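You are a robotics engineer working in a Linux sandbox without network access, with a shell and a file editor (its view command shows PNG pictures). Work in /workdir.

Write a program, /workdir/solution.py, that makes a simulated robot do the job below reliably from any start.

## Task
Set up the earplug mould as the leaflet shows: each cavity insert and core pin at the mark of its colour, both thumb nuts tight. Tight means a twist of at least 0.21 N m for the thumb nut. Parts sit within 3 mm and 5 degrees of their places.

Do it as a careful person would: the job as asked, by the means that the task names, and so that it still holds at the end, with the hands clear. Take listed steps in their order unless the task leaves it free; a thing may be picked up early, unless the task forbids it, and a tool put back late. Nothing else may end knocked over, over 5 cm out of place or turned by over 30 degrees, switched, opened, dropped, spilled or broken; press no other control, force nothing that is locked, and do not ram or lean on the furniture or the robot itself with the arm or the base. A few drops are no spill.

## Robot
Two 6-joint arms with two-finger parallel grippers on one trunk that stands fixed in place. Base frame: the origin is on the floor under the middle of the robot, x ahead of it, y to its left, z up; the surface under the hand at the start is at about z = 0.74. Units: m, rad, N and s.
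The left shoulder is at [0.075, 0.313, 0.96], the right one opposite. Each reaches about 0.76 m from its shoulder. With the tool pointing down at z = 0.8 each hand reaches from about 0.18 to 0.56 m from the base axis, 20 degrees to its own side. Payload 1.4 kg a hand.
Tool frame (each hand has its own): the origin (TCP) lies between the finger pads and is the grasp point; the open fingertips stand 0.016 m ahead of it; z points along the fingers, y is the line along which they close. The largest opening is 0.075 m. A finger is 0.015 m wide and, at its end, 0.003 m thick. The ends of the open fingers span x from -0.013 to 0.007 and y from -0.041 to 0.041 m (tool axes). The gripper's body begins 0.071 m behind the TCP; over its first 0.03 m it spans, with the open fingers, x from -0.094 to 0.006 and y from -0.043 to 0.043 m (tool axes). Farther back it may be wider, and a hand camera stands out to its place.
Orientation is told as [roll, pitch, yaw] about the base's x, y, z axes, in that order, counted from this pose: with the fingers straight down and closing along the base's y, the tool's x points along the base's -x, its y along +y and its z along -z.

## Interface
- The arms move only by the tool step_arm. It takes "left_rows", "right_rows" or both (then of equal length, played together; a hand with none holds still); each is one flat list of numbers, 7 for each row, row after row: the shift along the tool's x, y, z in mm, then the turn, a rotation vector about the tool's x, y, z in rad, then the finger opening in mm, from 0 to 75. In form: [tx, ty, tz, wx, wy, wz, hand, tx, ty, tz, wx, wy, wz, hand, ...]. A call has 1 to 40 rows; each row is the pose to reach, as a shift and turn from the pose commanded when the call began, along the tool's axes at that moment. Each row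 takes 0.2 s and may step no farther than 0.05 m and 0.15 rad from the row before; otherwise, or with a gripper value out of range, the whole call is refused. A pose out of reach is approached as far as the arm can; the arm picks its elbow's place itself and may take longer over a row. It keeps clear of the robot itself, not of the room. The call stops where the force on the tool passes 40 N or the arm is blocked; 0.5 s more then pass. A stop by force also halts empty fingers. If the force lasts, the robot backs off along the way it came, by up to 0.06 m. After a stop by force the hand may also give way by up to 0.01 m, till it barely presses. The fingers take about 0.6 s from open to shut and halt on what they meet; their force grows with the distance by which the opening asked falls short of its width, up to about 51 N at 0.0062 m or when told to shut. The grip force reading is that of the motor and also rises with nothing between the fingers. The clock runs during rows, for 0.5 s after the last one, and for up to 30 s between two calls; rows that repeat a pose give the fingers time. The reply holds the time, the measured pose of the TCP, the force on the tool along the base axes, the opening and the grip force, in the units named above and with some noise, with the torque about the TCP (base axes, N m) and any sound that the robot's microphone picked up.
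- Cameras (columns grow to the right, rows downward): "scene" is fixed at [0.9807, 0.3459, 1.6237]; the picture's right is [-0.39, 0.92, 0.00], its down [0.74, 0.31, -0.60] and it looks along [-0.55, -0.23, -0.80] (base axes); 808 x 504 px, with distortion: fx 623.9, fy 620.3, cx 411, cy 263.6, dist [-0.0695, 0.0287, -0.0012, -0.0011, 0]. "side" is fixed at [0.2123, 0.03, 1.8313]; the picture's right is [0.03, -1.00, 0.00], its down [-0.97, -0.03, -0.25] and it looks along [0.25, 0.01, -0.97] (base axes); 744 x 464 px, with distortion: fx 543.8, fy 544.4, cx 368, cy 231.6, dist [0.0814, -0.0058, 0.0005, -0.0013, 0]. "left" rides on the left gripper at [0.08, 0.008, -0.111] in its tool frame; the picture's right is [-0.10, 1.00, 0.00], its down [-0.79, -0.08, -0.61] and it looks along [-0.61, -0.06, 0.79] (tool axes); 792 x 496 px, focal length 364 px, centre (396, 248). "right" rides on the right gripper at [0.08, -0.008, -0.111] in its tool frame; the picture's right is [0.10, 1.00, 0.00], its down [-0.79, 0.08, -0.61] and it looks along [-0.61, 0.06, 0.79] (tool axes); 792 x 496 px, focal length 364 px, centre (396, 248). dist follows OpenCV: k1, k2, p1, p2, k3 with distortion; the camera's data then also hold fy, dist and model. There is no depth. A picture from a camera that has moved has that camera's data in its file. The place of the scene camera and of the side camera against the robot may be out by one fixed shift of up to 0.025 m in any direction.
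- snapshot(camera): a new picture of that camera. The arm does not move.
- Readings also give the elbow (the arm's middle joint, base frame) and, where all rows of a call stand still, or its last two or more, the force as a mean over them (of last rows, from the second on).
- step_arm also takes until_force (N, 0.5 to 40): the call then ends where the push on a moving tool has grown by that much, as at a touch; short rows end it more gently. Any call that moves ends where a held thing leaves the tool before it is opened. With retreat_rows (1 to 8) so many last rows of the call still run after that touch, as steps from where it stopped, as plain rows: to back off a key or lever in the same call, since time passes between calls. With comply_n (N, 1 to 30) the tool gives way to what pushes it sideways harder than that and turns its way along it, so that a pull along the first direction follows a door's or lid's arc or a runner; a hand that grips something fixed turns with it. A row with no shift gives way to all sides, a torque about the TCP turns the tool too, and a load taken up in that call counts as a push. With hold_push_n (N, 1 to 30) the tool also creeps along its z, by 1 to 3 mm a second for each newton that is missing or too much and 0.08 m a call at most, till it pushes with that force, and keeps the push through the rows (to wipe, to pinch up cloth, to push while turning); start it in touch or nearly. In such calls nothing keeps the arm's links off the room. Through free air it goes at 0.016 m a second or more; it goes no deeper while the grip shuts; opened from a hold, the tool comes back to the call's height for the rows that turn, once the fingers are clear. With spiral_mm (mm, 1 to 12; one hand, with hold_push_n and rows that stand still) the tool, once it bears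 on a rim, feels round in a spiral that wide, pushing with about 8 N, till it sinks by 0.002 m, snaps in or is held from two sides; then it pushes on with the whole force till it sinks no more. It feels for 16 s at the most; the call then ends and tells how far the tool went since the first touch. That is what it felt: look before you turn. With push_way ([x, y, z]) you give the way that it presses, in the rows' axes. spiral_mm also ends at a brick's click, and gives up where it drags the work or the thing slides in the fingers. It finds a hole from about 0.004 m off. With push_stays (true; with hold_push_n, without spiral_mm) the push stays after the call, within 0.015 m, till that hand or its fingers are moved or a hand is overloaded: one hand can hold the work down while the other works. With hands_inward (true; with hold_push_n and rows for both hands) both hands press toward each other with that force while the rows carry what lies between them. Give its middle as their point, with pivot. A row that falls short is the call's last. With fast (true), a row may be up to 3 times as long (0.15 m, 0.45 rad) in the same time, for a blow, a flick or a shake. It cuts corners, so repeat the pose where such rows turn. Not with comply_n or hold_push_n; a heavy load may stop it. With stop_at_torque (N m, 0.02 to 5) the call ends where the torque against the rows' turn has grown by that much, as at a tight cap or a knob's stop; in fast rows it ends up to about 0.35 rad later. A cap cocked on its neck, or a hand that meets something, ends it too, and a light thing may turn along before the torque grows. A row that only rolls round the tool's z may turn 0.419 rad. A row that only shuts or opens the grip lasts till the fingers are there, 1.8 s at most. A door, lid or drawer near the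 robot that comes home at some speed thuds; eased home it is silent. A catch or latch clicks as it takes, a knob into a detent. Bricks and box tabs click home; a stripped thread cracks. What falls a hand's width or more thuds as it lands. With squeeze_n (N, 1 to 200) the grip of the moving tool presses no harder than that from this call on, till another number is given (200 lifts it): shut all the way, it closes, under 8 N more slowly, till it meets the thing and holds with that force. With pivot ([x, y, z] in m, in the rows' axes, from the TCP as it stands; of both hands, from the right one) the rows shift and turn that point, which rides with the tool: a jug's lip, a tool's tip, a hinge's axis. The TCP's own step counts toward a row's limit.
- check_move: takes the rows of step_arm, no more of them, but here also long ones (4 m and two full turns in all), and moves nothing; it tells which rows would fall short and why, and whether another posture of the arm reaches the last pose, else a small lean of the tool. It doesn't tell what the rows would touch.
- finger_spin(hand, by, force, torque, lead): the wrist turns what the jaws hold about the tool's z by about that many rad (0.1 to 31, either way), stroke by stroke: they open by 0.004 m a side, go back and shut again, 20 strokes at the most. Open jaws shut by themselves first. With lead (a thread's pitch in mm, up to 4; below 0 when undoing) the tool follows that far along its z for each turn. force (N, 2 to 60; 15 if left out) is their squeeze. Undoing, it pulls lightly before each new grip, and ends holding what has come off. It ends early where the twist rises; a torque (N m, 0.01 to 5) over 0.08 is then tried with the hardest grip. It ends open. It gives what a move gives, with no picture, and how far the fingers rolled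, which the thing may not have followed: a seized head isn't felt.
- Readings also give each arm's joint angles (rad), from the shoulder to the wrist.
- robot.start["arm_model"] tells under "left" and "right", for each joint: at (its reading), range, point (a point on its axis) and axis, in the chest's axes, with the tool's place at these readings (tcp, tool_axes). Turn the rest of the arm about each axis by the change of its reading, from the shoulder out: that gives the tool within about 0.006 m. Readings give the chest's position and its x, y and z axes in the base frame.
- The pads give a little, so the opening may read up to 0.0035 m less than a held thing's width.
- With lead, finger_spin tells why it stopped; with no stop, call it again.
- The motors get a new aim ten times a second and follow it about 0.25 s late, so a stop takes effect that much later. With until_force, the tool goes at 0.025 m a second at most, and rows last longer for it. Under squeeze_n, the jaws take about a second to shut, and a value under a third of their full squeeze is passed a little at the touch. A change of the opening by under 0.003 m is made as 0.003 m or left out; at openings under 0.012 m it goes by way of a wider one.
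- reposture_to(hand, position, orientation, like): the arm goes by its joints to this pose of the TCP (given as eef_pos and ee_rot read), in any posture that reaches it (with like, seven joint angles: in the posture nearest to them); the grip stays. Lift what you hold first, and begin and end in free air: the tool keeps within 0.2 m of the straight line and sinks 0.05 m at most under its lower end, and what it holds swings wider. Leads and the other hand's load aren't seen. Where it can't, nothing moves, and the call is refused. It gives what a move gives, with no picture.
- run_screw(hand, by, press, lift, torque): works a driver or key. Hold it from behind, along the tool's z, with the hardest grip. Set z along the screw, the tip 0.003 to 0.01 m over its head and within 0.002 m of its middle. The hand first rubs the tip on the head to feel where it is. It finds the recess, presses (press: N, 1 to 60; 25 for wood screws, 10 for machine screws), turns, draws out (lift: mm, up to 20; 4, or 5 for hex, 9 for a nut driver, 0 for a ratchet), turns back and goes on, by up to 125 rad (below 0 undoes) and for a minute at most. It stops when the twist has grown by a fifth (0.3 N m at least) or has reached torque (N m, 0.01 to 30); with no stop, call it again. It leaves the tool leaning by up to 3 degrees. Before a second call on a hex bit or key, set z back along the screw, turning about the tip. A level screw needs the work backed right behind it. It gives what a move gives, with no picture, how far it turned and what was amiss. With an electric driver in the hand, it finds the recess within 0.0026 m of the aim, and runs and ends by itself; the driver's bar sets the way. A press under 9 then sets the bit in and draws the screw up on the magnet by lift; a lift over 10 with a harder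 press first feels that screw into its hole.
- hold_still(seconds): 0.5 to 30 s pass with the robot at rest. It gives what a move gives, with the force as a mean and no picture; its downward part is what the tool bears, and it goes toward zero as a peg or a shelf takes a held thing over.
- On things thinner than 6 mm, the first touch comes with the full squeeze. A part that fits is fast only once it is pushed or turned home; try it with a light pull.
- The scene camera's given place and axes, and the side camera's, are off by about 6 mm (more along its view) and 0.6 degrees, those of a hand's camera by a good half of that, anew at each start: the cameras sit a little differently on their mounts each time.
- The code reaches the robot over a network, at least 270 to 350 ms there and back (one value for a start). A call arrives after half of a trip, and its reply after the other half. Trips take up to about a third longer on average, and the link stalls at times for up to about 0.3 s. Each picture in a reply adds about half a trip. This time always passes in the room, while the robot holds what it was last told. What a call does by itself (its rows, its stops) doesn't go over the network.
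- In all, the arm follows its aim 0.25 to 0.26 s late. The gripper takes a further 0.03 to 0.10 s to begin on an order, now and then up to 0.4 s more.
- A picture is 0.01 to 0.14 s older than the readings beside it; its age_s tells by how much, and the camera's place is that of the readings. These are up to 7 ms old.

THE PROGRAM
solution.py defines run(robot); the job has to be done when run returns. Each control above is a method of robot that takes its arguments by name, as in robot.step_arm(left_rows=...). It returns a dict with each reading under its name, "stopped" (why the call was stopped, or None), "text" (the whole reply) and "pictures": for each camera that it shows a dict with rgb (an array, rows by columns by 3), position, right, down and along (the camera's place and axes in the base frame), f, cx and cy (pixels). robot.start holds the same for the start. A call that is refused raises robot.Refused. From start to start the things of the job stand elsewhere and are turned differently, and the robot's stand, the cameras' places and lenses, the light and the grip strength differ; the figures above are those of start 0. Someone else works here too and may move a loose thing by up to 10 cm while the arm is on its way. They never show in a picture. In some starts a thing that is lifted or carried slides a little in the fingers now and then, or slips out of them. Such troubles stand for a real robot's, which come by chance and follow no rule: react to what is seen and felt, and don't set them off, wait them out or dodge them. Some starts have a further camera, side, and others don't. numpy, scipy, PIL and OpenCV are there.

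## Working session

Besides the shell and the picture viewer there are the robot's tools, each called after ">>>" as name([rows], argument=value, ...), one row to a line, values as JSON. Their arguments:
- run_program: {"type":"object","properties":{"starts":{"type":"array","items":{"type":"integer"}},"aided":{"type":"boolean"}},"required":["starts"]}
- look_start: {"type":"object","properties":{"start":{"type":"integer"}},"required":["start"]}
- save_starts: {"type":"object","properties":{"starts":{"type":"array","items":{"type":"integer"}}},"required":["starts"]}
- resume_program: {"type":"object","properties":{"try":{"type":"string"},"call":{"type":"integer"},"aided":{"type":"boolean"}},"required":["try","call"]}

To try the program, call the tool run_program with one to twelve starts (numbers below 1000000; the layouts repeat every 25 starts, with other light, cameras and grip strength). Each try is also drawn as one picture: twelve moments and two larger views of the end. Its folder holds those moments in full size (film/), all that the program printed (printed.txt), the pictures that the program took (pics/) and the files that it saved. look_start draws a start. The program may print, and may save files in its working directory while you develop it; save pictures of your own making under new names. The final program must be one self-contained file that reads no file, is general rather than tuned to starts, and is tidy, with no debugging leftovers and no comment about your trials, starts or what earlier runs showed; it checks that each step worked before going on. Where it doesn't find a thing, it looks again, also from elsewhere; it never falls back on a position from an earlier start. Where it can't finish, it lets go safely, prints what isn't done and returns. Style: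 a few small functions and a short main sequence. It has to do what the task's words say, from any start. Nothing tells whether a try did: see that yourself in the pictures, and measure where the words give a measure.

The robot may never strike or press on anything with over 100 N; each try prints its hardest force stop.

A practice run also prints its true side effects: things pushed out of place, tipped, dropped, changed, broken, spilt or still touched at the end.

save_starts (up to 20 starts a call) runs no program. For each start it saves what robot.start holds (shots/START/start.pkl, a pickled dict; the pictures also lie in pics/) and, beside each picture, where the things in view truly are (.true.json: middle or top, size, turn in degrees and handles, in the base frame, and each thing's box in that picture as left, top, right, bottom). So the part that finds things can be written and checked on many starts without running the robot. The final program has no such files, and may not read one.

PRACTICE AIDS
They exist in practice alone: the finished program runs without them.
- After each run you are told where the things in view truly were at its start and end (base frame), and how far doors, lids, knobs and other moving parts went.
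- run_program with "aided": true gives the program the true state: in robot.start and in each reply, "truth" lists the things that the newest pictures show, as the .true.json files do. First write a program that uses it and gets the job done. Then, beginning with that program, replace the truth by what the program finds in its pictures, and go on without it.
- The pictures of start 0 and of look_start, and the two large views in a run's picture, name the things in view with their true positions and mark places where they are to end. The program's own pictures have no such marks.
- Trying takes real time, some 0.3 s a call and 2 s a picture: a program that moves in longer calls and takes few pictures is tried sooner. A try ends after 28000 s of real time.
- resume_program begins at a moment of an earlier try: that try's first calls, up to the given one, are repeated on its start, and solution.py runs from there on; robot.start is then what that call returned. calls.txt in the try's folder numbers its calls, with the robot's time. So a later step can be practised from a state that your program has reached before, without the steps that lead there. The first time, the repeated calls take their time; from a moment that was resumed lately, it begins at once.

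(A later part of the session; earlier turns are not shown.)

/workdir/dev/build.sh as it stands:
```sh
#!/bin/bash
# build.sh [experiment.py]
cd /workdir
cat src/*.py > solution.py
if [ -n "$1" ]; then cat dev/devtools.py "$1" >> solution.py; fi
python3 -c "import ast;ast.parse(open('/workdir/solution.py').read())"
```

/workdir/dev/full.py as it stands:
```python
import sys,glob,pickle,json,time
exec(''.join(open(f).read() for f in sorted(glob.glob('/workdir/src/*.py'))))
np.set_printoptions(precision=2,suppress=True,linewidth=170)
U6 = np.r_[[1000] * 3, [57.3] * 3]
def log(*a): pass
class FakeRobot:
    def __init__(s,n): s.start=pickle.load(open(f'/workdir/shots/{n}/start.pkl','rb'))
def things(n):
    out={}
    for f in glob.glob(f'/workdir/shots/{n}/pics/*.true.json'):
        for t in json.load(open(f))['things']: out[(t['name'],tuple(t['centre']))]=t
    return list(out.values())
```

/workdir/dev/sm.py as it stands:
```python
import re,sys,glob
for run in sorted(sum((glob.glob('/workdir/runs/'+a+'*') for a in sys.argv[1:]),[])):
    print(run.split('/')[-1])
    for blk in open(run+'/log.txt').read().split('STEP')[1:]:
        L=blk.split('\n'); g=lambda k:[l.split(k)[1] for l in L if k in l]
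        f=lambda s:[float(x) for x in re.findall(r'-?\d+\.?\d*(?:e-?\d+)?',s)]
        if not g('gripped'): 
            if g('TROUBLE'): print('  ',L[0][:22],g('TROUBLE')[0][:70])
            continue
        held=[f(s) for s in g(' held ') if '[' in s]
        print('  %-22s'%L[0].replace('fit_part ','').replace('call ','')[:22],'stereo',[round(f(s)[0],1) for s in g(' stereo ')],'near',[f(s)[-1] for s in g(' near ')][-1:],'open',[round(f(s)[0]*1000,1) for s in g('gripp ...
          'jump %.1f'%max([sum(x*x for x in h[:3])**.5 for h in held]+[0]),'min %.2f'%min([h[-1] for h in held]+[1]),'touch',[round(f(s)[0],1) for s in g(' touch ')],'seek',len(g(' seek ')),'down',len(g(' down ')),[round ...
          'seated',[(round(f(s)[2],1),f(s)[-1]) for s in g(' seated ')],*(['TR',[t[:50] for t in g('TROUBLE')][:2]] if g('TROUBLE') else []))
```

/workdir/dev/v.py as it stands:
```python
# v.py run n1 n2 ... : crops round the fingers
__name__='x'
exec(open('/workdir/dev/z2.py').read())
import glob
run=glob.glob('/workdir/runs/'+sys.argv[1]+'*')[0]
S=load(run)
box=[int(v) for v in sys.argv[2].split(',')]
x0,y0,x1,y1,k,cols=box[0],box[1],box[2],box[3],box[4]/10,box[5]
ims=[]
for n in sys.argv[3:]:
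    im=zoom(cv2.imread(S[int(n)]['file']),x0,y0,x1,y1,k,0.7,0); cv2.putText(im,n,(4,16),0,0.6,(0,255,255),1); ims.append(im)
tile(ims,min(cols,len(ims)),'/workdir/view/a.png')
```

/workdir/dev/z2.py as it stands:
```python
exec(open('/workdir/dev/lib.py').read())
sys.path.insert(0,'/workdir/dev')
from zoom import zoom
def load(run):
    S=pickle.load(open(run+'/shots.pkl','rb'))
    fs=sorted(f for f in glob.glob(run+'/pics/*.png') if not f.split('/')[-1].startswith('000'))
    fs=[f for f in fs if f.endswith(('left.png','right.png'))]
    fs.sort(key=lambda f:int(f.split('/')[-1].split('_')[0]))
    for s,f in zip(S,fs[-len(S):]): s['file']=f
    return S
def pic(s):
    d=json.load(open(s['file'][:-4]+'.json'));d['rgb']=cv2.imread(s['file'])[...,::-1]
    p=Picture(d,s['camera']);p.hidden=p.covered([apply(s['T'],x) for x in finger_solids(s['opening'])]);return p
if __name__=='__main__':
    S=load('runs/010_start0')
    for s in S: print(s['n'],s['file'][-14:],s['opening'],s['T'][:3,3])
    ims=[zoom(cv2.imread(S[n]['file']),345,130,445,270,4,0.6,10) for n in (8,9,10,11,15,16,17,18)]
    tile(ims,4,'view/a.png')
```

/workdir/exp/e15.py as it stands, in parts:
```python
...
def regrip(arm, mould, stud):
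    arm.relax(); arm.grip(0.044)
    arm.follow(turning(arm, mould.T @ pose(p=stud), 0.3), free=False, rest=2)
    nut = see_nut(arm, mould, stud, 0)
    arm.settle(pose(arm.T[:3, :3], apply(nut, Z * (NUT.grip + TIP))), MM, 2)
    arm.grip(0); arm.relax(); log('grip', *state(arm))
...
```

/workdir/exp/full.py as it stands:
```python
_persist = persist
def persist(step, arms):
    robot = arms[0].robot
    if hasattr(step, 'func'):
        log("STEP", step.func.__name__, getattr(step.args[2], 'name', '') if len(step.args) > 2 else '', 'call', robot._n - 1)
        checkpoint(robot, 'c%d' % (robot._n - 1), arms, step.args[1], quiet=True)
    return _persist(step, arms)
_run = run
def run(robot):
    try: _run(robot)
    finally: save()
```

```bash
cd /workdir && grep -E "\] w |grip" runs/041_start30/log.txt | cut -c5-170 | tr -s ' '
```

```text
grip [-32.0] yaw 51.3 op 26.7 [ 0.07 0.03 -0.02] [-0.4 -1. 0.2]
w -0.04 [ 0. 0.89 -0.9 0.35 0. -1.29] [-32.0] yaw 51.4 op 26.7 [ 0.04 -0.13 -0.18] [-3.6 -1.5 -0.1] 
w -0.05 [ 0. 0. 0. 0.17 0. -5.28] [-32.0] yaw 51.7 op 26.7 [-0.05 -0.09 -0.24] [-3.7 -0.7 0.1] 
w -0.06 [ 0. 0.12 0. 0.23 0. -7.45] [-32.0] yaw 52.1 op 26.7 [-0.09 -0.29 -0.3 ] [-4.2 -0.6 0.5] 
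w -0.07 [ 0. 0.1 -0.15 1.01 0. -9.22] [-31.0] yaw 52.7 op 26.7 [-0.14 -0.29 -0.38] [-4.2 -0.1 0.8] 
w -0.07 [ 0. 0.02 0. 0.31 -0.62 -10.26] [-31.0] yaw 53.3 op 26.7 [-0.12 -0.34 -0.34] [-3.8 -1. -0.3] 
w -0.07 [ 0. 0.32 -0.51 1.31 -1.9 -9.98] [-30.0] yaw 53.8 op 26.7 [-0.12 -0.33 -0.36] [-6. -2. -0.5] 
w -0.085 [ 0. 0.27 -0.22 1.58 -3.37 -20.61] [-29.0] yaw 55.0 op 26.7 [-0.21 -0.33 -0.39] [-5.8 -1.1 0.4] 
w -0.085 [ 0. 0.13 -0.21 1.78 -2.43 -22.3 ] [-28.0] yaw 56.3 op 26.7 [-0.18 -0.38 -0.41] [-5. -1.8 0.1] 
w -0.085 [ 0. 0.31 -0.42 1.54 -0.42 -20.25] [-27.0] yaw 57.5 op 26.7 [-0.2 -0.39 -0.34] [-6.7 -1.4 0.2] 
w -0.085 [ 0.12 0. 0. 0.38 -2.9 -23.85] [-26.0] yaw 58.8 op 26.7 [-0.22 -0.46 -0.37] [-5.3 -0.7 0.2] 
w -0.085 [ 1.68 0. 0.44 0. -0.9 -21.22] [-24.0] yaw 60.1 op 26.7 [-0.19 -0.46 -0.32] [ 0.2 2.8 -1.1] 
w -0.085 [ 1.9 0. 0. 0.23 -0.71 -26.45] [-23.0] yaw 61.8 op 26.7 [-0.18 -0.51 -0.3 ] [-0.5 2.4 0. ] 
w -0.085 [ 1.83 0. 0.24 1.89 -1.33 -27.71] [-21.0] yaw 63.5 op 26.7 [-0.21 -0.54 -0.25] [-1. 1.9 0.4] 
w -0.085 [ 2.02 0. 0. 3.1 -0.77 -31.38] [-19.0] yaw 65.4 op 26.7 [-0.15 -0.54 -0.25] [-1.6 0.9 0.3] 
w -0.085 [ 2.73 0. 0.06 2.96 -0.18 -32.56] [-17.0] yaw 67.4 op 26.7 [-0.18 -0.61 -0.24] [-3.3 2. -0.1] 
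w -0.085 [ 2.75 0. 1.32 2.25 -1.16 -36.41] [-15.0] yaw 69.6 op 27.0 [-0.11 -0.58 -0.18] [-2.8 0.9 0.1] 
w -0.085 [ 2.51 0. 0. 4.32 -1.41 -37.75] [-13.0] yaw 71.9 op 27.0 [-0.1 -0.63 -0.16] [-2.9 0.5 0. ] 
w -0.085 [ 2.45 0. 0. 4.41 -1.21 -41.72] [-10.0] yaw 74.5 op 27.0 [-0.08 -0.66 -0.14] [-3. 1.2 1.1] 
grip [-10.0] yaw 51.6 op 26.7 [-0.06 -0.04 0.03] [-0.1 0. -0.2]
w -0.085 [ 0. 0. -0.13 3.32 -0.02 -50.35] [-7.0] yaw 54.5 op 26.7 [-0.09 -0.29 -0.13] [-3.3 -0.9 -2.6] 
w -0.085 [ 1.23 0. -0.14 2.03 -1.43 -51.46] [-4.0] yaw 57.5 op 26.7 [-0.13 -0.39 -0.13] [-2.3 0.4 -1.1] 
w -0.085 [ 2.87 0. 0.06 2.45 -2.86 -51.53] [-1.0] yaw 60.7 op 26.7 [-0.21 -0.43 -0.08] [-1.1 2. -1.2] 
w -0.085 [ 3.31 0. 0.51 3.21 -2.2 -48.81] [2.0] yaw 63.6 op 26.7 [-0.17 -0.46 -0.03] [-0.3 2.9 -0.2] 
w -0.085 [ 3.96 0. 1.37 2.48 -0.86 -49. ] [5.0] yaw 66.7 op 26.7 [-0.15 -0.5 -0.08] [-0.1 3.1 -0.4] 
w -0.085 [ 3.48 0. 0.01 4.61 -0.36 -46.67] [8.0] yaw 69.5 op 27.0 [-0.2 -0.58 -0.08] [-2.9 2.1 -1.9] 
grip [7.0] yaw 51.0 op 26.1 [-0.08 0. 0. ] [ 2. 1.2 -0.9]
w 0.085 [-0.12 -0.12 0.04 -2. 0. 55.05] [4.0] yaw 47.8 op 26.1 [0.12 0.27 0.12] [ 3. 0.5 -1. ] 
w 0.085 [-2.24 -0.31 0. -2.28 0.15 55.5 ] [1.0] yaw 44.5 op 26.1 [0.14 0.34 0.09] [ 3.2 -0.1 -0.3] 
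w 0.085 [-4.15 -0.52 0.24 -1.39 1.97 50.89] [-3.0] yaw 41.3 op 26.1 [0.25 0.31 0.1 ] [ 4.5 0.2 -0.7] 
w 0.085 [-3.83 0. 0. -0.01 1.8 47.07] [-6.0] yaw 38.4 op 26.1 [0.25 0.31 0.14] [ 1.8 -1.6 -0.8] 
w 0.085 [-3.87 -0.03 0.3 -1.4 2.22 49.08] [-9.0] yaw 35.4 op 26.1 [0.27 0.36 0.14] [ 5.3 -0.3 -0.8] 
w 0.085 [-3.81 0. 0. 0. 2.24 44.52] [-11.0] yaw 32.6 op 26.1 [0.38 0.24 0.16] [ 1.9 -2.4 -0.5] 
w 0.085 [-4.05 0. 0. 0. 0.23 41.55] [-14.0] yaw 30.0 op 26.1 [0.4 0.19 0.25] [ 2.2 -2.2 0.4] 
w 0.085 [-2.95 0. 0. 0. 1.64 37.42] [-16.0] yaw 27.7 op 26.1 [0.41 0.16 0.24] [ 2.7 -1.2 0.6] 
w 0.085 [-2.69 0. -0.13 1.3 1.21 33.16] [-18.0] yaw 25.6 op 26.1 [0.42 0.11 0.27] [ 0.2 -2.2 -1. ] 
w 0.085 [-1.93 0. -0.83 1.65 1.79 29.26] [-20.0] yaw 23.9 op 26.1 [0.48 0.16 0.32] [-0.9 -4. -1.7] 
w 0.085 [-1.94 0.12 -0.33 1.43 1.48 24.77] [-22.0] yaw 22.3 op 26.1 [0.45 0.1 0.33] [ 0. -3.6 -1.4] 
w 0.085 [-2.49 0.43 -0.88 1.25 0. 22.72] [-23.0] yaw 20.9 op 26.1 [0.49 0.15 0.32] [-0.1 -3.4 -0.7] 
grip [-23.0] yaw 51.4 op 26.4 [-0.07 0.03 0.01] [-0.7 0. -0.6]
w 0.085 [ 0. 0. 0. -0.74 0. 24.78] [-24.0] yaw 50.0 op 26.4 [0.15 0.27 0.39] [ 2.9 -0.6 -0.6] 
w 0.085 [ 0. 0. 0.14 -1.03 3.2 24.73] [-25.0] yaw 48.6 op 26.1 [0.12 0.31 0.39] [ 2.6 -0.5 0.7] 
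w 0.085 [ 0. 0. 0.23 -1.64 4.62 23.1 ] [-26.0] yaw 47.3 op 26.1 [0.13 0.38 0.41] [ 2.9 -0.6 0.4] 
w 0.085 [ 0. 0. 0. -0.62 1.07 19.5 ] [-27.0] yaw 46.2 op 26.4 [0.14 0.32 0.43] [ 2.8 -0.8 0.2] 
w 0.085 [ 0. 0. 0.53 -1.12 2.92 17.68] [-28.0] yaw 45.2 op 26.4 [0.15 0.36 0.43] [ 2.1 -0.8 -0.6] 
w 0.085 [ 0. 0. 0.11 -1.74 0.91 15.08] [-29.0] yaw 44.3 op 26.4 [0.24 0.41 0.44] [ 3.3 -1.2 -0.2] 
w 0.085 [ 0. 0. 0. 0. 1.1 11.31] [-29.0] yaw 43.6 op 26.4 [0.2 0.44 0.46] [ 4. -1.4 0.6] 
w 0.085 [-0.36 0. 0.87 -0.69 1.33 11.09] [-30.0] yaw 43.0 op 26.4 [0.29 0.41 0.45] [ 3.7 -0.3 -0.4] 
w 0.085 [-0.45 -0.06 0. -0.46 1.73 11.33] [-30.0] yaw 42.3 op 26.4 [0.28 0.43 0.46] [ 3.8 -0.2 -0.4] 
w 0.085 [-0.34 -0.02 0.46 -0.66 1.92 11.77] [-31.0] yaw 41.6 op 26.4 [0.28 0.4 0.48] [ 3. -1.8 -0.2] 
w 0.085 [-1.11 -0.1 0. -0.41 0.4 9.93] [-31.0] yaw 41.0 op 26.4 [0.29 0.43 0.5 ] [ 3.5 -0.6 -0.6] 
w 0.085 [-0.77 0. 0. -0.07 0.5 10.38] [-32.0] yaw 40.3 op 26.4 [0.22 0.38 0.54] [ 3.5 -1.1 -0.2] 
grip [-32.0] yaw 51.6 op 26.7 [ 0.03 -0.02 -0.02] [ 1.2 0.8 -0.1]
w 0.085 [ 0. 0. -0.22 -1.48 2.84 42. ] [-32.0] yaw 49.2 op 26.7 [0.1 0.24 0.21] [ 1.8 -0.7 0.6] 
w 0.085 [ 0. 0. -0.29 -4.7 6.09 47.58] [-32.0] yaw 46.5 op 26.4 [0.12 0.23 0.15] [ 2.3 -0.6 0.3] 
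w 0.085 [ 0. 0. 0.74 -3.65 5.64 39.54] [-32.0] yaw 44.2 op 26.1 [0.18 0.33 0.25] [ 2.7 -0.5 0. ] 
w 0.085 [ 0. 0. 0. -1.74 3.51 25.4 ] [-33.0] yaw 42.8 op 26.1 [0.19 0.38 0.38] [ 2.8 -1. -0.4] 
w 0.1 [ 0. 0. 0. -1.45 5.89 24.03] [-33.0] yaw 41.4 op 26.1 [0.23 0.43 0.5 ] [ 3.1 -1.2 0.9] 
w 0.1 [ 0. 0. 0. -0.87 3. 16.76] [-34.0] yaw 40.4 op 26.4 [0.28 0.42 0.5 ] [ 3.1 -2. -0.4] 
w 0.1 [-0.9 0. 0. -1.16 2.29 14.55] [-34.0] yaw 39.5 op 26.4 [0.31 0.46 0.55] [ 2.9 -2.5 -0.4] 
w 0.1 [-0.68 0. -0.72 0.16 1.3 12.36] [-35.0] yaw 38.8 op 26.4 [0.38 0.38 0.58] [-0.1 -3.2 0.2] 
w 0.1 [-0.68 0. 0. 0.05 1.84 11.81] [-35.0] yaw 38.1 op 26.4 [0.36 0.37 0.58] [ 0.2 -3.5 0.5] 
w 0.1 [-0.7 0. 0. 0.03 1.11 11.57] [-36.0] yaw 37.4 op 26.4 [0.38 0.37 0.62] [ 0.8 -3.5 -0.3] 
w 0.115 [-0.74 0. -0.07 0.07 2.83 21.14] [-36.0] yaw 36.1 op 26.4 [0.36 0.39 0.63] [ 0.7 -4.3 0.5] 
w 0.115 [-0.56 0. -0.06 0. 3.93 21.89] [-37.0] yaw 34.8 op 26.4 [0.36 0.41 0.65] [-0.2 -3.9 -0.3] 
w 0.115 [-0.58 0. -0.66 0. 3.83 19.42] [-38.0] yaw 33.7 op 26.7 [0.37 0.4 0.7 ] [ 0. -3.9 1. ] 
w 0.115 [-1.11 0. -0.06 0.17 2.24 19.52] [-38.0] yaw 32.5 op 26.7 [0.42 0.37 0.7 ] [ 1.2 -4.3 -0.3] 
```

```bash
cd /workdir
dev/build.sh exp/full.py
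```

```text
(no output)
```

>>> run_program(starts=[26,27,28,31,32,33])

```text
start 26: the program ran to its end; ended at 738 s after 367 calls; force stops 0; side effects: none; picture: runs/042_start26/film.png
truly, at the start (base frame, m): mould bolster middle [0.47, -0.013, 0.773], turned 40.0 degrees; cavity insert middle [0.459, 0.212, 0.758], turned -86.0 degrees; core pin middle [0.58, 0.204, 0.764], turned -86.0 degrees; cavity insert middle [0.453, 0.308, 0.758], turned -86.0 degrees; core pin middle [0.535, 0.201, 0.764], turned -86.0 degrees; cavity insert middle [0.462, 0.165, 0.758], turned -86.0 degrees; core pin middle [0.575, 0.284, 0.764], turned -86.0 degrees; cavity insert middle [0.456, 0.26, 0.758], turned -86.0 degrees; core pin middle [0.53, 0.281, 0.764], turned -86.0 degrees; mould lid plate middle [0.569, -0.244, 0.761], turned -91.0 degrees; filling nozzle middle [0.469, -0.242, 0.76], turned -91.0 degrees; thumb nut middle [0.47, -0.182, 0.752], turned -91.0 degrees; thumb nut middle [0.443, -0.333, 0.752], turned 15.0 degrees; plate tray middle [0.519, -0.243, 0.748], turned -91.0 degrees; insert tray middle [0.513, 0.24, 0.754], turned -86.0 degrees
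truly, at the end (base frame, m): mould bolster middle [0.354, -0.095, 0.773], turned 46.0 degrees; cavity insert middle [0.322, -0.132, 0.768], turned -144.0 degrees; core pin middle [0.58, 0.204, 0.764], turned -86.0 degrees; cavity insert middle [0.344, -0.109, 0.768], turned 158.0 degrees; core pin middle [0.535, 0.201, 0.764], turned -86.0 degrees; cavity insert middle [0.366, -0.086, 0.768], turned 171.0 degrees; core pin middle [0.575, 0.284, 0.764], turned -86.0 degrees; cavity insert middle [0.389, -0.062, 0.768], turned 143.0 degrees; core pin middle [0.53, 0.281, 0.764], turned -86.0 degrees; mould lid plate middle [0.351, -0.093, 0.787], turned 46.0 degrees; filling nozzle middle [0.47, -0.238, 0.76], turned -92.0 degrees; thumb nut middle [0.472, -0.178, 0.752], turned -92.0 degrees; thumb nut middle [0.439, -0.33, 0.752], turned 13.0 degrees; insert tray middle [0.513, 0.24, 0.754], turned -86.0 degrees; plate tray middle [0.52, -0.24, 0.748], turned -92.0 degrees
trouble: the right arm stopped in row 3 (right hand): the arm was blocked; the commanded pose is now the measured one
trouble: the green insert is no longer where it was
trouble: the fingers missed the thumb nut
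trouble: the fingers missed the thumb nut
trouble: the fingers missed the thumb nut
trouble: the fingers missed the thumb nut
trouble: the fingers missed the thumb nut
not done: first thumb nut, second thumb nut, green pin, blue pin, red pin, purple pin, nozzle

start 27: the program ran to its end; ended at 1800 s after 838 calls; force stops 0; side effects: none; picture: runs/042_start27/film.png
truly, at the start (base frame, m): mould bolster middle [0.542, -0.019, 0.773], turned -12.0 degrees; cavity insert middle [0.448, 0.207, 0.758], turned -92.0 degrees; core pin middle [0.568, 0.186, 0.764], turned -92.0 degrees; cavity insert middle [0.452, 0.303, 0.758], turned -92.0 degrees; core pin middle [0.523, 0.188, 0.764], turned -92.0 degrees; cavity insert middle [0.446, 0.159, 0.758], turned -92.0 degrees; core pin middle [0.571, 0.266, 0.764], turned -92.0 degrees; cavity insert middle [0.45, 0.255, 0.758], turned -92.0 degrees; core pin middle [0.526, 0.268, 0.764], turned -92.0 degrees; mould lid plate middle [0.568, -0.242, 0.761], turned -91.0 degrees; filling nozzle middle [0.468, -0.24, 0.76], turned -91.0 degrees; thumb nut middle [0.47, -0.179, 0.752], turned -91.0 degrees; thumb nut middle [0.479, -0.36, 0.75], turned -159.0 degrees; plate tray middle [0.518, -0.24, 0.748], turned -91.0 degrees; insert tray middle [0.504, 0.229, 0.754], turned -92.0 degrees
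truly, at the end (base frame, m): mould bolster middle [0.36, -0.097, 0.773], turned 41.0 degrees; cavity insert middle [0.325, -0.13, 0.768], turned -86.0 degrees; core pin middle [0.326, -0.13, 0.788], turned -97.0 degrees; cavity insert middle [0.349, -0.109, 0.768], turned 144.0 degrees; core pin middle [0.35, -0.109, 0.788], turned -72.0 degrees; cavity insert middle [0.373, -0.089, 0.768], turned 167.0 degrees; core pin middle [0.374, -0.088, 0.788], turned -78.0 degrees; cavity insert middle [0.398, -0.067, 0.768], turned -60.0 degrees; core pin middle [0.398, -0.067, 0.788], turned -74.0 degrees; mould lid plate middle [0.357, -0.094, 0.787], turned 41.0 degrees; filling nozzle middle [0.346, -0.081, 0.798], turned -119.0 degrees; thumb nut middle [0.291, -0.152, 0.8], turned -48.0 degrees; thumb nut middle [0.423, -0.036, 0.8], turned 172.0 degrees; plate tray middle [0.516, -0.242, 0.748], turned -93.0 degrees; insert tray middle [0.504, 0.229, 0.754], turned -92.0 degrees
trouble: the left arm fell short
thumb nut tight: the wrist reads 0.45 N m
thumb nut tight: the wrist reads 0.45 N m
the mould is set up

start 28: the program ran to its end; ended at 2442 s after 1197 calls; force stops 0; side effects: none; picture: runs/042_start28/film.png
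truly, at the start (base frame, m): mould bolster middle [0.462, -0.029, 0.773], turned -126.0 degrees; cavity insert middle [0.46, 0.216, 0.758], turned -95.0 degrees; core pin middle [0.578, 0.19, 0.764], turned -95.0 degrees; cavity insert middle [0.467, 0.312, 0.758], turned -95.0 degrees; core pin middle [0.533, 0.194, 0.764], turned -95.0 degrees; cavity insert middle [0.456, 0.168, 0.758], turned -95.0 degrees; core pin middle [0.584, 0.27, 0.764], turned -95.0 degrees; cavity insert middle [0.464, 0.264, 0.758], turned -95.0 degrees; core pin middle [0.54, 0.274, 0.764], turned -95.0 degrees; mould lid plate middle [0.57, -0.265, 0.761], turned -90.0 degrees; filling nozzle middle [0.47, -0.265, 0.76], turned -90.0 degrees; thumb nut middle [0.47, -0.205, 0.752], turned -90.0 degrees; thumb nut middle [0.317, -0.31, 0.748], turned -39.0 degrees; plate tray middle [0.52, -0.265, 0.748], turned -90.0 degrees; insert tray middle [0.516, 0.235, 0.754], turned -95.0 degrees
truly, at the end (base frame, m): mould bolster middle [0.349, -0.089, 0.773], turned -134.0 degrees; cavity insert middle [0.381, -0.053, 0.768], turned -160.0 degrees; core pin middle [0.382, -0.053, 0.788], turned 141.0 degrees; cavity insert middle [0.359, -0.076, 0.768], turned 140.0 degrees; core pin middle [0.359, -0.076, 0.788], turned -174.0 degrees; cavity insert middle [0.337, -0.099, 0.768], turned 157.0 degrees; core pin middle [0.337, -0.099, 0.788], turned 172.0 degrees; cavity insert middle [0.315, -0.122, 0.768], turned 129.0 degrees; core pin middle [0.315, -0.122, 0.788], turned -162.0 degrees; mould lid plate middle [0.352, -0.092, 0.787], turned -134.0 degrees; filling nozzle middle [0.365, -0.104, 0.798], turned 12.0 degrees; thumb nut middle [0.414, -0.029, 0.8], turned -39.0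 degrees; thumb nut middle [0.291, -0.155, 0.8], turned -67.0 degrees; insert tray middle [0.517, 0.235, 0.754], turned -95.0 degrees; plate tray middle [0.52, -0.265, 0.748], turned -90.0 degrees
thumb nut tight: the wrist reads 0.47 N m
thumb nut tight: the wrist reads 0.46 N m
trouble: the nozzle does not go in
trouble: the nozzle does not go in
trouble: the nozzle does not go in
the mould is set up

start 31: the program ran to its end; ended at 1712 s after 789 calls; force stops 0; side effects: none; picture: runs/042_start31/film.png
truly, at the start (base frame, m): mould bolster middle [0.49, -0.007, 0.773], turned 172.0 degrees; cavity insert middle [0.454, 0.19, 0.758], turned -79.0 degrees; core pin middle [0.575, 0.198, 0.764], turned -79.0 degrees; cavity insert middle [0.435, 0.284, 0.758], turned -79.0 degrees; core pin middle [0.53, 0.189, 0.764], turned -79.0 degrees; cavity insert middle [0.463, 0.143, 0.758], turned -79.0 degrees; core pin middle [0.559, 0.276, 0.764], turned -79.0 degrees; cavity insert middle [0.444, 0.237, 0.758], turned -79.0 degrees; core pin middle [0.515, 0.268, 0.764], turned -79.0 degrees; mould lid plate middle [0.561, -0.252, 0.761], turned -85.0 degrees; filling nozzle middle [0.461, -0.26, 0.76], turned -85.0 degrees; thumb nut middle [0.456, -0.2, 0.752], turned -85.0 degrees; thumb nut middle [0.466, -0.32, 0.752], turned -85.0 degrees; plate tray middle [0.511, -0.256, 0.748], turned -85.0 degrees; insert tray middle [0.503, 0.224, 0.754], turned -79.0 degrees
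truly, at the end (base frame, m): mould bolster middle [0.367, -0.092, 0.773], turned -147.0 degrees; cavity insert middle [0.407, -0.064, 0.768], turned 168.0 degrees; core pin middle [0.407, -0.065, 0.788], turned 175.0 degrees; cavity insert middle [0.38, -0.081, 0.768], turned 143.0 degrees; core pin middle [0.38, -0.082, 0.788], turned -166.0 degrees; cavity insert middle [0.353, -0.099, 0.768], turned 157.0 degrees; core pin middle [0.353, -0.099, 0.788], turned 180.0 degrees; cavity insert middle [0.326, -0.116, 0.768], turned -178.0 degrees; core pin middle [0.326, -0.116, 0.788], turned 177.0 degrees; mould lid plate middle [0.37, -0.095, 0.787], turned -147.0 degrees; filling nozzle middle [0.38, -0.109, 0.798], turned 19.0 degrees; thumb nut middle [0.444, -0.047, 0.8], turned -53.0 degrees; thumb nut middle [0.296, -0.143, 0.8], turned -21.0 degrees; plate tray middle [0.511, -0.256, 0.748], turned -85.0 degrees; insert tray middle [0.503, 0.225, 0.754], turned -79.0 degrees
trouble: the left arm stopped in row 2 (left hand): the arm was blocked; the commanded pose is now the measured one
trouble: the green insert is no longer where it was
thumb nut tight: the wrist reads 0.49 N m
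thumb nut tight: the wrist reads 0.46 N m
the mould is set up

start 32: the program ran to its end; ended at 1651 s after 778 calls; force stops 0; side effects: none; picture: runs/042_start32/film.png
truly, at the start (base frame, m): mould bolster middle [0.462, -0.018, 0.773], turned -76.0 degrees; cavity insert middle [0.467, 0.197, 0.758], turned -88.0 degrees; core pin middle [0.587, 0.186, 0.764], turned -88.0 degrees; cavity insert middle [0.463, 0.293, 0.758], turned -88.0 degrees; core pin middle [0.542, 0.184, 0.764], turned -88.0 degrees; cavity insert middle [0.469, 0.149, 0.758], turned -88.0 degrees; core pin middle [0.584, 0.266, 0.764], turned -88.0 degrees; cavity insert middle [0.465, 0.245, 0.758], turned -88.0 degrees; core pin middle [0.539, 0.264, 0.764], turned -88.0 degrees; mould lid plate middle [0.554, -0.256, 0.761], turned -90.0 degrees; filling nozzle middle [0.454, -0.255, 0.76], turned -90.0 degrees; thumb nut middle [0.454, -0.195, 0.752], turned -90.0 degrees; thumb nut middle [0.456, -0.415, 0.748], turned -38.0 degrees; plate tray middle [0.504, -0.255, 0.748], turned -90.0 degrees; insert tray middle [0.521, 0.223, 0.754], turned -88.0 degrees
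truly, at the end (base frame, m): mould bolster middle [0.381, -0.057, 0.773], turned -24.0 degrees; cavity insert middle [0.336, -0.038, 0.768], turned -55.0 degrees; core pin middle [0.336, -0.039, 0.788], turned -27.0 degrees; cavity insert middle [0.366, -0.052, 0.768], turned -106.0 degrees; core pin middle [0.366, -0.052, 0.788], turned -104.0 degrees; cavity insert middle [0.395, -0.066, 0.768], turned -56.0 degrees; core pin middle [0.395, -0.066, 0.788], turned 163.0 degrees; cavity insert middle [0.424, -0.079, 0.768], turned -87.0 degrees; core pin middle [0.424, -0.079, 0.788], turned -79.0 degrees; mould lid plate middle [0.383, -0.053, 0.787], turned -25.0 degrees; filling nozzle middle [0.39, -0.038, 0.798], turned -31.0 degrees; thumb nut middle [0.463, -0.089, 0.8], turned -100.0 degrees; thumb nut middle [0.302, -0.017, 0.8], turned -7.0 degrees; plate tray middle [0.505, -0.255, 0.748], turned -91.0 degrees; insert tray middle [0.521, 0.223, 0.754], turned -88.0 degrees
trouble: the thumb nut is no longer where it was
thumb nut tight: the wrist reads 0.44 N m
thumb nut tight: the wrist reads 0.47 N m
the mould is set up

start 33: the program ran to its end; ended at 1617 s after 866 calls; force stops 0; side effects: mould nut is still touched; picture: runs/042_start33/film.png
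truly, at the start (base frame, m): mould bolster middle [0.505, -0.093, 0.773], turned -16.0 degrees; cavity insert middle [0.457, 0.09, 0.758], turned -83.0 degrees; core pin middle [0.578, 0.088, 0.764], turned -83.0 degrees; cavity insert middle [0.446, 0.186, 0.758], turned -83.0 degrees; core pin middle [0.533, 0.083, 0.764], turned -83.0 degrees; cavity insert middle [0.463, 0.042, 0.758], turned -83.0 degrees; core pin middle [0.569, 0.167, 0.764], turned -83.0 degrees; cavity insert middle [0.452, 0.138, 0.758], turned -83.0 degrees; core pin middle [0.524, 0.162, 0.764], turned -83.0 degrees; mould lid plate middle [0.533, -0.355, 0.761], turned -91.0 degrees; filling nozzle middle [0.433, -0.354, 0.76], turned -91.0 degrees; thumb nut middle [0.433, -0.294, 0.752], turned -91.0 degrees; thumb nut middle [0.482, -0.516, 0.748], turned -114.0 degrees; plate tray middle [0.483, -0.354, 0.748], turned -91.0 degrees; insert tray middle [0.509, 0.12, 0.754], turned -83.0 degrees
truly, at the end (base frame, m): mould bolster middle [0.389, -0.054, 0.773], turned -27.0 degrees; cavity insert middle [0.346, -0.034, 0.768], turned 166.0 degrees; core pin middle [0.578, 0.088, 0.764], turned -83.0 degrees; cavity insert middle [0.374, -0.049, 0.768], turned -56.0 degrees; core pin middle [0.533, 0.083, 0.764], turned -83.0 degrees; cavity insert middle [0.403, -0.064, 0.768], turned -108.0 degrees; core pin middle [0.569, 0.167, 0.764], turned -83.0 degrees; cavity insert middle [0.431, -0.078, 0.768], turned -67.0 degrees; core pin middle [0.524, 0.162, 0.764], turned -83.0 degrees; mould lid plate middle [0.391, -0.051, 0.787], turned -27.0 degrees; filling nozzle middle [0.433, -0.354, 0.76], turned -91.0 degrees; thumb nut middle [0.313, -0.01, 0.8], turned -77.0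 degrees; thumb nut middle [0.274, -0.402, 0.942], turned -86.0 degrees; plate tray middle [0.483, -0.354, 0.748], turned -91.0 degrees; insert tray middle [0.509, 0.12, 0.754], turned -83.0 degrees
trouble: the right arm stopped in row 6 (right hand): the held thing left the tool; the commanded pose is now the measured one
trouble: the right arm stopped in row 1 (right hand): the held thing left the tool; the commanded pose is now the measured one
trouble: the thumb nut does not go in
trouble: the thumb nut does not go in
trouble: the thumb nut does not go in
not done: first thumb nut, second thumb nut, green pin, blue pin, red pin, purple pin, nozzle
```

```bash
cd /workdir && python3 dev/sm.py 042 | grep -v insert | cut -c1-210; sed -n '/STEP fit_nut/,$p' runs/042_start26/log.txt | head -24 | cut -c1-170
```

```text
042_start26
    bring_near  call 25  the right arm stopped in row 3 (right hand): the arm was blocked; the
   fit_lid  228          stereo [] near [] open [56.0] jump 0.6 min 0.61 touch [] seek 1 down 2 [-0.2] seated [(0.4, 0.97)]
   fit_nut  259          stereo [2.3, 1.0, 0.9, 1.0, 0.4] near [0.64] open [29.0, 29.0, 29.0, 29.2, 29.0] jump 0.0 min 1.00 touch [] seek 0 down 0 [] seated [] TR [' the fingers missed the thumb nut', ' the fin
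042_start27
    bring_near  call 28  the left arm fell short
   fit_lid  241          stereo [] near [] open [55.9] jump 1.0 min 0.48 touch [] seek 1 down 2 [-0.4] seated [(0.5, 0.99)]
   fit_nut  274          stereo [2.3] near [0.79] open [26.3] jump 2.8 min 0.56 touch [-4.8] seek 1 down 1 [1.8] seated []
   fit_nut  426          stereo [5.7] near [0.56] open [26.9] jump 4.3 min 0.82 touch [-3.4] seek 2 down 1 [1.7] seated []
   green pin 615         stereo [10.4] near [0.83] open [14.4] jump 0.2 min 0.89 touch [-6.4] seek 1 down 2 [-0.4] seated [(0.5, 0.74)]
   blue pin 655          stereo [10.0] near [0.78] open [14.6] jump 0.3 min 0.96 touch [3.2, -4.4] seek 10 down 2 [-0.4] seated [(0.3, 0.79)]
   red pin 714           stereo [9.8] near [0.89] open [14.6] jump 0.3 min 0.93 touch [-4.7] seek 1 down 1 [-0.4] seated [(0.2, 0.77)]
   purple pin 750        stereo [12.3] near [0.77] open [14.6] jump 0.4 min 0.93 touch [-4.0] seek 1 down 2 [-0.2] seated [(0.5, 0.69)]
   nozzle 792            stereo [-3.2] near [0.82] open [18.8] jump 0.3 min 0.59 touch [-6.0] seek 1 down 2 [-1.2] seated [(-1.6, 0.96)]
042_start28
   fit_lid  210          stereo [] near [] open [55.9] jump 0.2 min 0.72 touch [] seek 1 down 2 [0.1] seated [(0.2, 0.98)]
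   fit_nut  242          stereo [4.2] near [0.57] open [26.3] jump 0.5 min 0.71 touch [-5.1] seek 1 down 1 [0.6] seated []
   fit_nut  386          stereo [2.4] near [0.64] open [26.7] jump 0.2 min 0.78 touch [-7.9] seek 1 down 1 [-1.2] seated []
   green pin 566         stereo [9.5] near [0.61] open [14.4] jump 6.6 min 0.70 touch [1.3, -2.6] seek 3 down 3 [-0.7] seated [(0.0, 0.74)]
   blue pin 616          stereo [9.7] near [0.87] open [14.6] jump 0.2 min 0.93 touch [-5.9] seek 1 down 2 [-0.6] seated [(-0.2, 0.74)]
   red pin 653           stereo [3.8] near [0.76] open [14.6] jump 0.4 min 0.93 touch [-5.2] seek 1 down 1 [-0.4] seated [(-0.5, 0.72)]
   purple pin 692        stereo [15.6] near [0.63] open [14.6] jump 5.6 min 0.97 touch [-5.5] seek 1 down 2 [-1.1] seated [(0.1, 0.79)]
   nozzle 734            stereo [-3.3] near [0.82] open [18.9] jump 0.3 min 0.62 touch [-0.3, -0.7, -1.1, -1.2, -1.4, -1.4, -1.5, -1.5, -1.6, -1.6, -1.5, -1.6, -1.5, -1.5, -1.6, -1.4, -1.5, -1.7, -1.5] seek 169
042_start31
    bring_near  call 25  the left arm stopped in row 2 (left hand): the arm was blocked; the c
   fit_lid  231          stereo [] near [] open [56.0] jump 0.2 min 0.75 touch [] seek 1 down 1 [0.5] seated [(0.5, 0.99)]
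   fit_nut  263          stereo [3.3] near [0.49] open [26.6] jump 0.5 min 0.79 touch [-3.7] seek 2 down 1 [0.5] seated []
   fit_nut  440          stereo [-1.1] near [0.69] open [26.6] jump 0.6 min 0.68 touch [-6.4] seek 1 down 2 [-0.1] seated []
   green pin 595         stereo [12.7] near [0.83] open [14.6] jump 0.3 min 0.94 touch [-5.6] seek 1 down 2 [-0.0] seated [(0.5, 0.74)]
   blue pin 636          stereo [9.9] near [0.74] open [14.6] jump 0.3 min 0.93 touch [-4.6] seek 1 down 2 [-0.2] seated [(0.3, 0.77)]
   red pin 677           stereo [11.3] near [0.74] open [14.3] jump 0.2 min 0.93 touch [-4.7] seek 1 down 1 [-0.6] seated [(0.4, 0.69)]
   purple pin 713        stereo [13.1] near [0.69] open [14.6] jump 0.4 min 0.94 touch [-4.2] seek 1 down 1 [-0.7] seated [(0.1, 0.69)]
   nozzle 750            stereo [-4.8] near [0.81] open [19.0] jump 0.4 min 0.59 touch [-2.6] seek 2 down 2 [-0.5] seated [(-0.9, 0.89)]
042_start32
   fit_lid  205          stereo [] near [] open [55.9] jump 0.6 min 0.86 touch [] seek 1 down 1 [-1.2] seated [(-0.5, 0.98)]
   fit_nut  240          stereo [2.4] near [0.65] open [26.5] jump 0.5 min 0.65 touch [-6.3] seek 1 down 2 [0.0] seated [] TR [' the thumb nut is no longer where it was']
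   fit_nut  402          stereo [3.8] near [0.72] open [26.0] jump 0.4 min 0.67 touch [-5.5] seek 1 down 2 [0.5] seated []
   green pin 572         stereo [11.8] near [0.68] open [14.5] jump 0.3 min 0.90 touch [-6.1] seek 1 down 2 [-1.1] seated [(-0.1, 0.77)]
   blue pin 614          stereo [11.3] near [0.77] open [14.5] jump 0.4 min 0.90 touch [-5.1] seek 1 down 1 [0.7] seated [(0.8, 0.77)]
   red pin 658           stereo [11.1] near [0.8] open [14.5] jump 0.3 min 0.93 touch [-2.4] seek 2 down 2 [-0.8] seated [(0.0, 0.67)]
   purple pin 698        stereo [12.4] near [0.85] open [14.7] jump 0.2 min 0.92 touch [-5.0] seek 1 down 2 [0.3] seated [(0.3, 0.72)]
   nozzle 737            stereo [-1.9] near [0.82] open [18.9] jump 0.3 min 0.61 touch [-4.9] seek 1 down 1 [-0.9] seated [(-0.9, 0.75)]
042_start33
   fit_lid  212          stereo [] near [] open [56.0] jump 1.1 min 0.80 touch [] seek 1 down 2 [-0.8] seated [(-0.2, 0.99)]
   fit_nut  243          stereo [0.5, 0.1, 2.5] near [0.71] open [26.9, 26.6, 26.9] jump 3.3 min 0.68 touch [-3.0, 2.2, 2.7, 2.8, 2.9, 3.1, 3.2, 3.3, 3.4, 3.3, 3.3, 3.3, 3.4, 3.5, 3.4, 3.4] seek 152 down 2 [-1.
[82] STEP fit_nut  call 259
[83]   take thumb nut [ 440.32 -333.39  744.02] clear 0.04409311699447954 turn 0.0 [ 0.  0. -1.]
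[85]   stereo 2.3363075509574833 miss 0.09385602151180233 z -1.1759572345036995 0.6547619047619048
[86]   near thumb nut [ 443.17 -333.29  743.03] [0. 0. 1.] 0.63
[87]   near thumb nut [ 442.78 -332.99  742.91] [0. 0. 1.] 0.58
[87]   gripped 0.029
[87] TROUBLE the fingers missed the thumb nut
[88]   take thumb nut [ 437.67 -333.64  745.33] clear 0.046241704573686385 turn 0.0 [ 0.  0. -1.]
[90]   stereo 0.9761789441503791 miss 0.11351009322537965 z 0.08903205878663112 0.7023809523809523
[91]   near thumb nut [ 440.91 -333.78  744.15] [ 0. -0.  1.] 0.64
[92]   near thumb nut [ 440.74 -333.67  744.11] [ 0.   -0.01  1.  ] 0.66
[92]   gripped 0.029
[92] TROUBLE the fingers missed the thumb nut
[93]   take thumb nut [ 437.64 -332.96  744.05] clear 0.04696442542306774 turn 0.0 [ 0.  0. -1.]
[95]   stereo 0.9240855442246454 miss 0.10502745651077022 z -0.6207705413652231 0.611764705882353
[96]   near thumb nut [ 440.42 -332.8   743.48] [ 0. -0.  1.] 0.61
[97]   near thumb nut [ 440.49 -332.57  743.57] [0.01 0.   1.  ] 0.55
[97]   gripped 0.029
[97] TROUBLE the fingers missed the thumb nut
[98]   take thumb nut [ 436.08 -332.45  745.23] clear 0.04706796087036082 turn 0.0 [ 0.  0. -1.]
[100]   stereo 0.9962383701442729 miss 0.41698066011617735 z -0.16303916386506412 0.75
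[101]   near thumb nut [ 439.56 -331.92  743.86] [0.01 0.   1.  ] 0.67
[102]   near thumb nut [ 439.48 -331.94  743.9 ] [0. 0. 1.] 0.62
[102]   gripped 0.0292
```

```bash
cd /workdir && python3 dev/v.py 042_start26 280,120,520,300,20,3 85 86 87 91 92 97; sed -n '/STEP fit_nut/,$p' runs/042_start33/log.txt | grep -vE "track|held \[|seek" | head -60 | cut -c1-170
```

```text
[79] STEP fit_nut  call 243
[80]   take thumb nut [ 426.72 -291.8   742.77] clear 0.012018782848771864 turn 0.0 [ 0.  0. -1.]
[82]   stereo 0.5054186373400228 miss 0.23936059625323125 z -1.166828251680685 0.8554216867469879
[83]   near thumb nut [ 426.85 -291.36  742.78] [0.01 0.   1.  ] 0.71
[84]   near thumb nut [ 426.92 -291.    742.79] [0.02 0.   1.  ] 0.76
[84]   gripped 0.0269
[85]   place clear 0.012199161720411023 turn -0.01723051617742264 view 253
[85] STOP stopped in row 6 (right hand): the held thing left the tool; the commanded pose is now the measured one 0.0 [ 0.43 -0.28  0.86] []
[85] TROUBLE the right arm stopped in row 6 (right hand): the held thing left the tool; the commanded pose is now the measured one
[85] STOP lost its load 0.0 [ 0.43 -0.28  0.86] []
[86]   take thumb nut [ 430.74 -284.54  746.28] clear 0.019473850215481727 turn 0.0 [ 0.  0. -1.]
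[88]   stereo 0.06347776495919018 miss 0.174109904385807 z -1.3524185624966822 0.8604651162790697
[89]   near thumb nut [ 432.06 -284.39  742.7 ] [0.01 0.   1.  ] 0.71
[90]   near thumb nut [ 431.72 -284.04  742.48] [ 0.02 -0.    1.  ] 0.79
[90]   gripped 0.0266
[91]   place clear 0.01079900485202312 turn -0.018505637808732458 view 253
[92]    learn 13 0.8 [ 2.23  1.34 -3.48  1.    1.83  1.35] [-0.22 -8.4   4.83 17.75 -9.55 42.37]
[93]   at [ 0.03 -1.17 23.58]
[94]   at [-0.15  0.56  5.8 ]
[95]   at [-0.13  0.68  2.35]
[95]    trim 8 [0.24 0.03 0.  ]
[96]   at [-0.35  0.13 -3.  ]
[96]   touch -2.9995107259022076
[96]    down -0.2719256205816086 -1.053496278286133
[96]    down -1.053496278286133 -1.3235557692134177
[97]    loose 0.58 0.83
[97]   at [-0.7  -0.98  1.65]
[98]   nut [ 0.07 -0.01  8.84] 0.58 [-0.8  -0.89 -1.96]
[98]    twist 0.15
[99]   nut [0.48 0.04 8.72] 0.78 [-0.83  0.08  2.35]
[99]    twist 0.18
[100]   nut [ 0.34 -0.04  7.78] 0.71 [-1.36 -0.14  2.91]
[100]    twist 0.09
[101]   nut [0.3  0.03 7.05] 0.69 [-1.98  0.    2.83]
[101]    twist 0.11
[102]   nut [0.47 0.06 6.64] 0.67 [-0.44 -0.85  2.54]
[102]    twist 0.13
[103]   nut [0.39 0.04 6.08] 0.73 [-2.14 -1.22  2.18]
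[103]    twist 0.14
[104]   nut [ 0.2  -0.07  5.23] 0.64 [-0.   -0.62  2.62]
[104]    twist 0.19
[105]   nut [0.29 0.04 4.7 ] 0.69 [-0.88 -0.81  2.3 ]
[105]    twist 0.15
[106]   nut [0.26 0.14 3.93] 0.74 [-1.49 -0.03  2.03]
[106]    twist 0.14
[107]   nut [0.41 0.12 3.44] 0.72 [-1.97 -0.32  2.94]
[107]    twist 0.15
[108]   nut [0.35 0.08 2.88] 0.71 [-1.33 -0.05  1.57]
[108]    twist 0.1
[109]   nut [0.36 0.1  2.22] 0.74 [-0.82 -0.13  3.19]
[109]    twist 0.15
[110]   nut [0.41 0.09 1.54] 0.76 [-0.82 -0.44  2.12]
[110]    twist 0.01
[110] STOP stopped in row 1 (right hand): the held thing left the tool; the commanded pose is now the measured one 0.0 [0.29 0.01 0.82] []
[110] TROUBLE the right arm stopped in row 1 (right hand): the held thing left the tool; the commanded pose is now the measured one
[111]   take thumb nut [ 474.99 -510.73  744.3 ] clear 0.35349444131184854 turn 0.0 [ 0.  0. -1.]
[113]   stereo 2.512331996480727 miss 0.3786690240753591 z -4.48320054239526 0.813953488372093
[114]   near thumb nut [ 475.81 -514.24  738.58] [-0.01  0.    1.  ] 0.71
[115]   near thumb nut [ 476.24 -514.44  738.96] [-0.01  0.    1.  ] 0.71
[115]   gripped 0.0269
```

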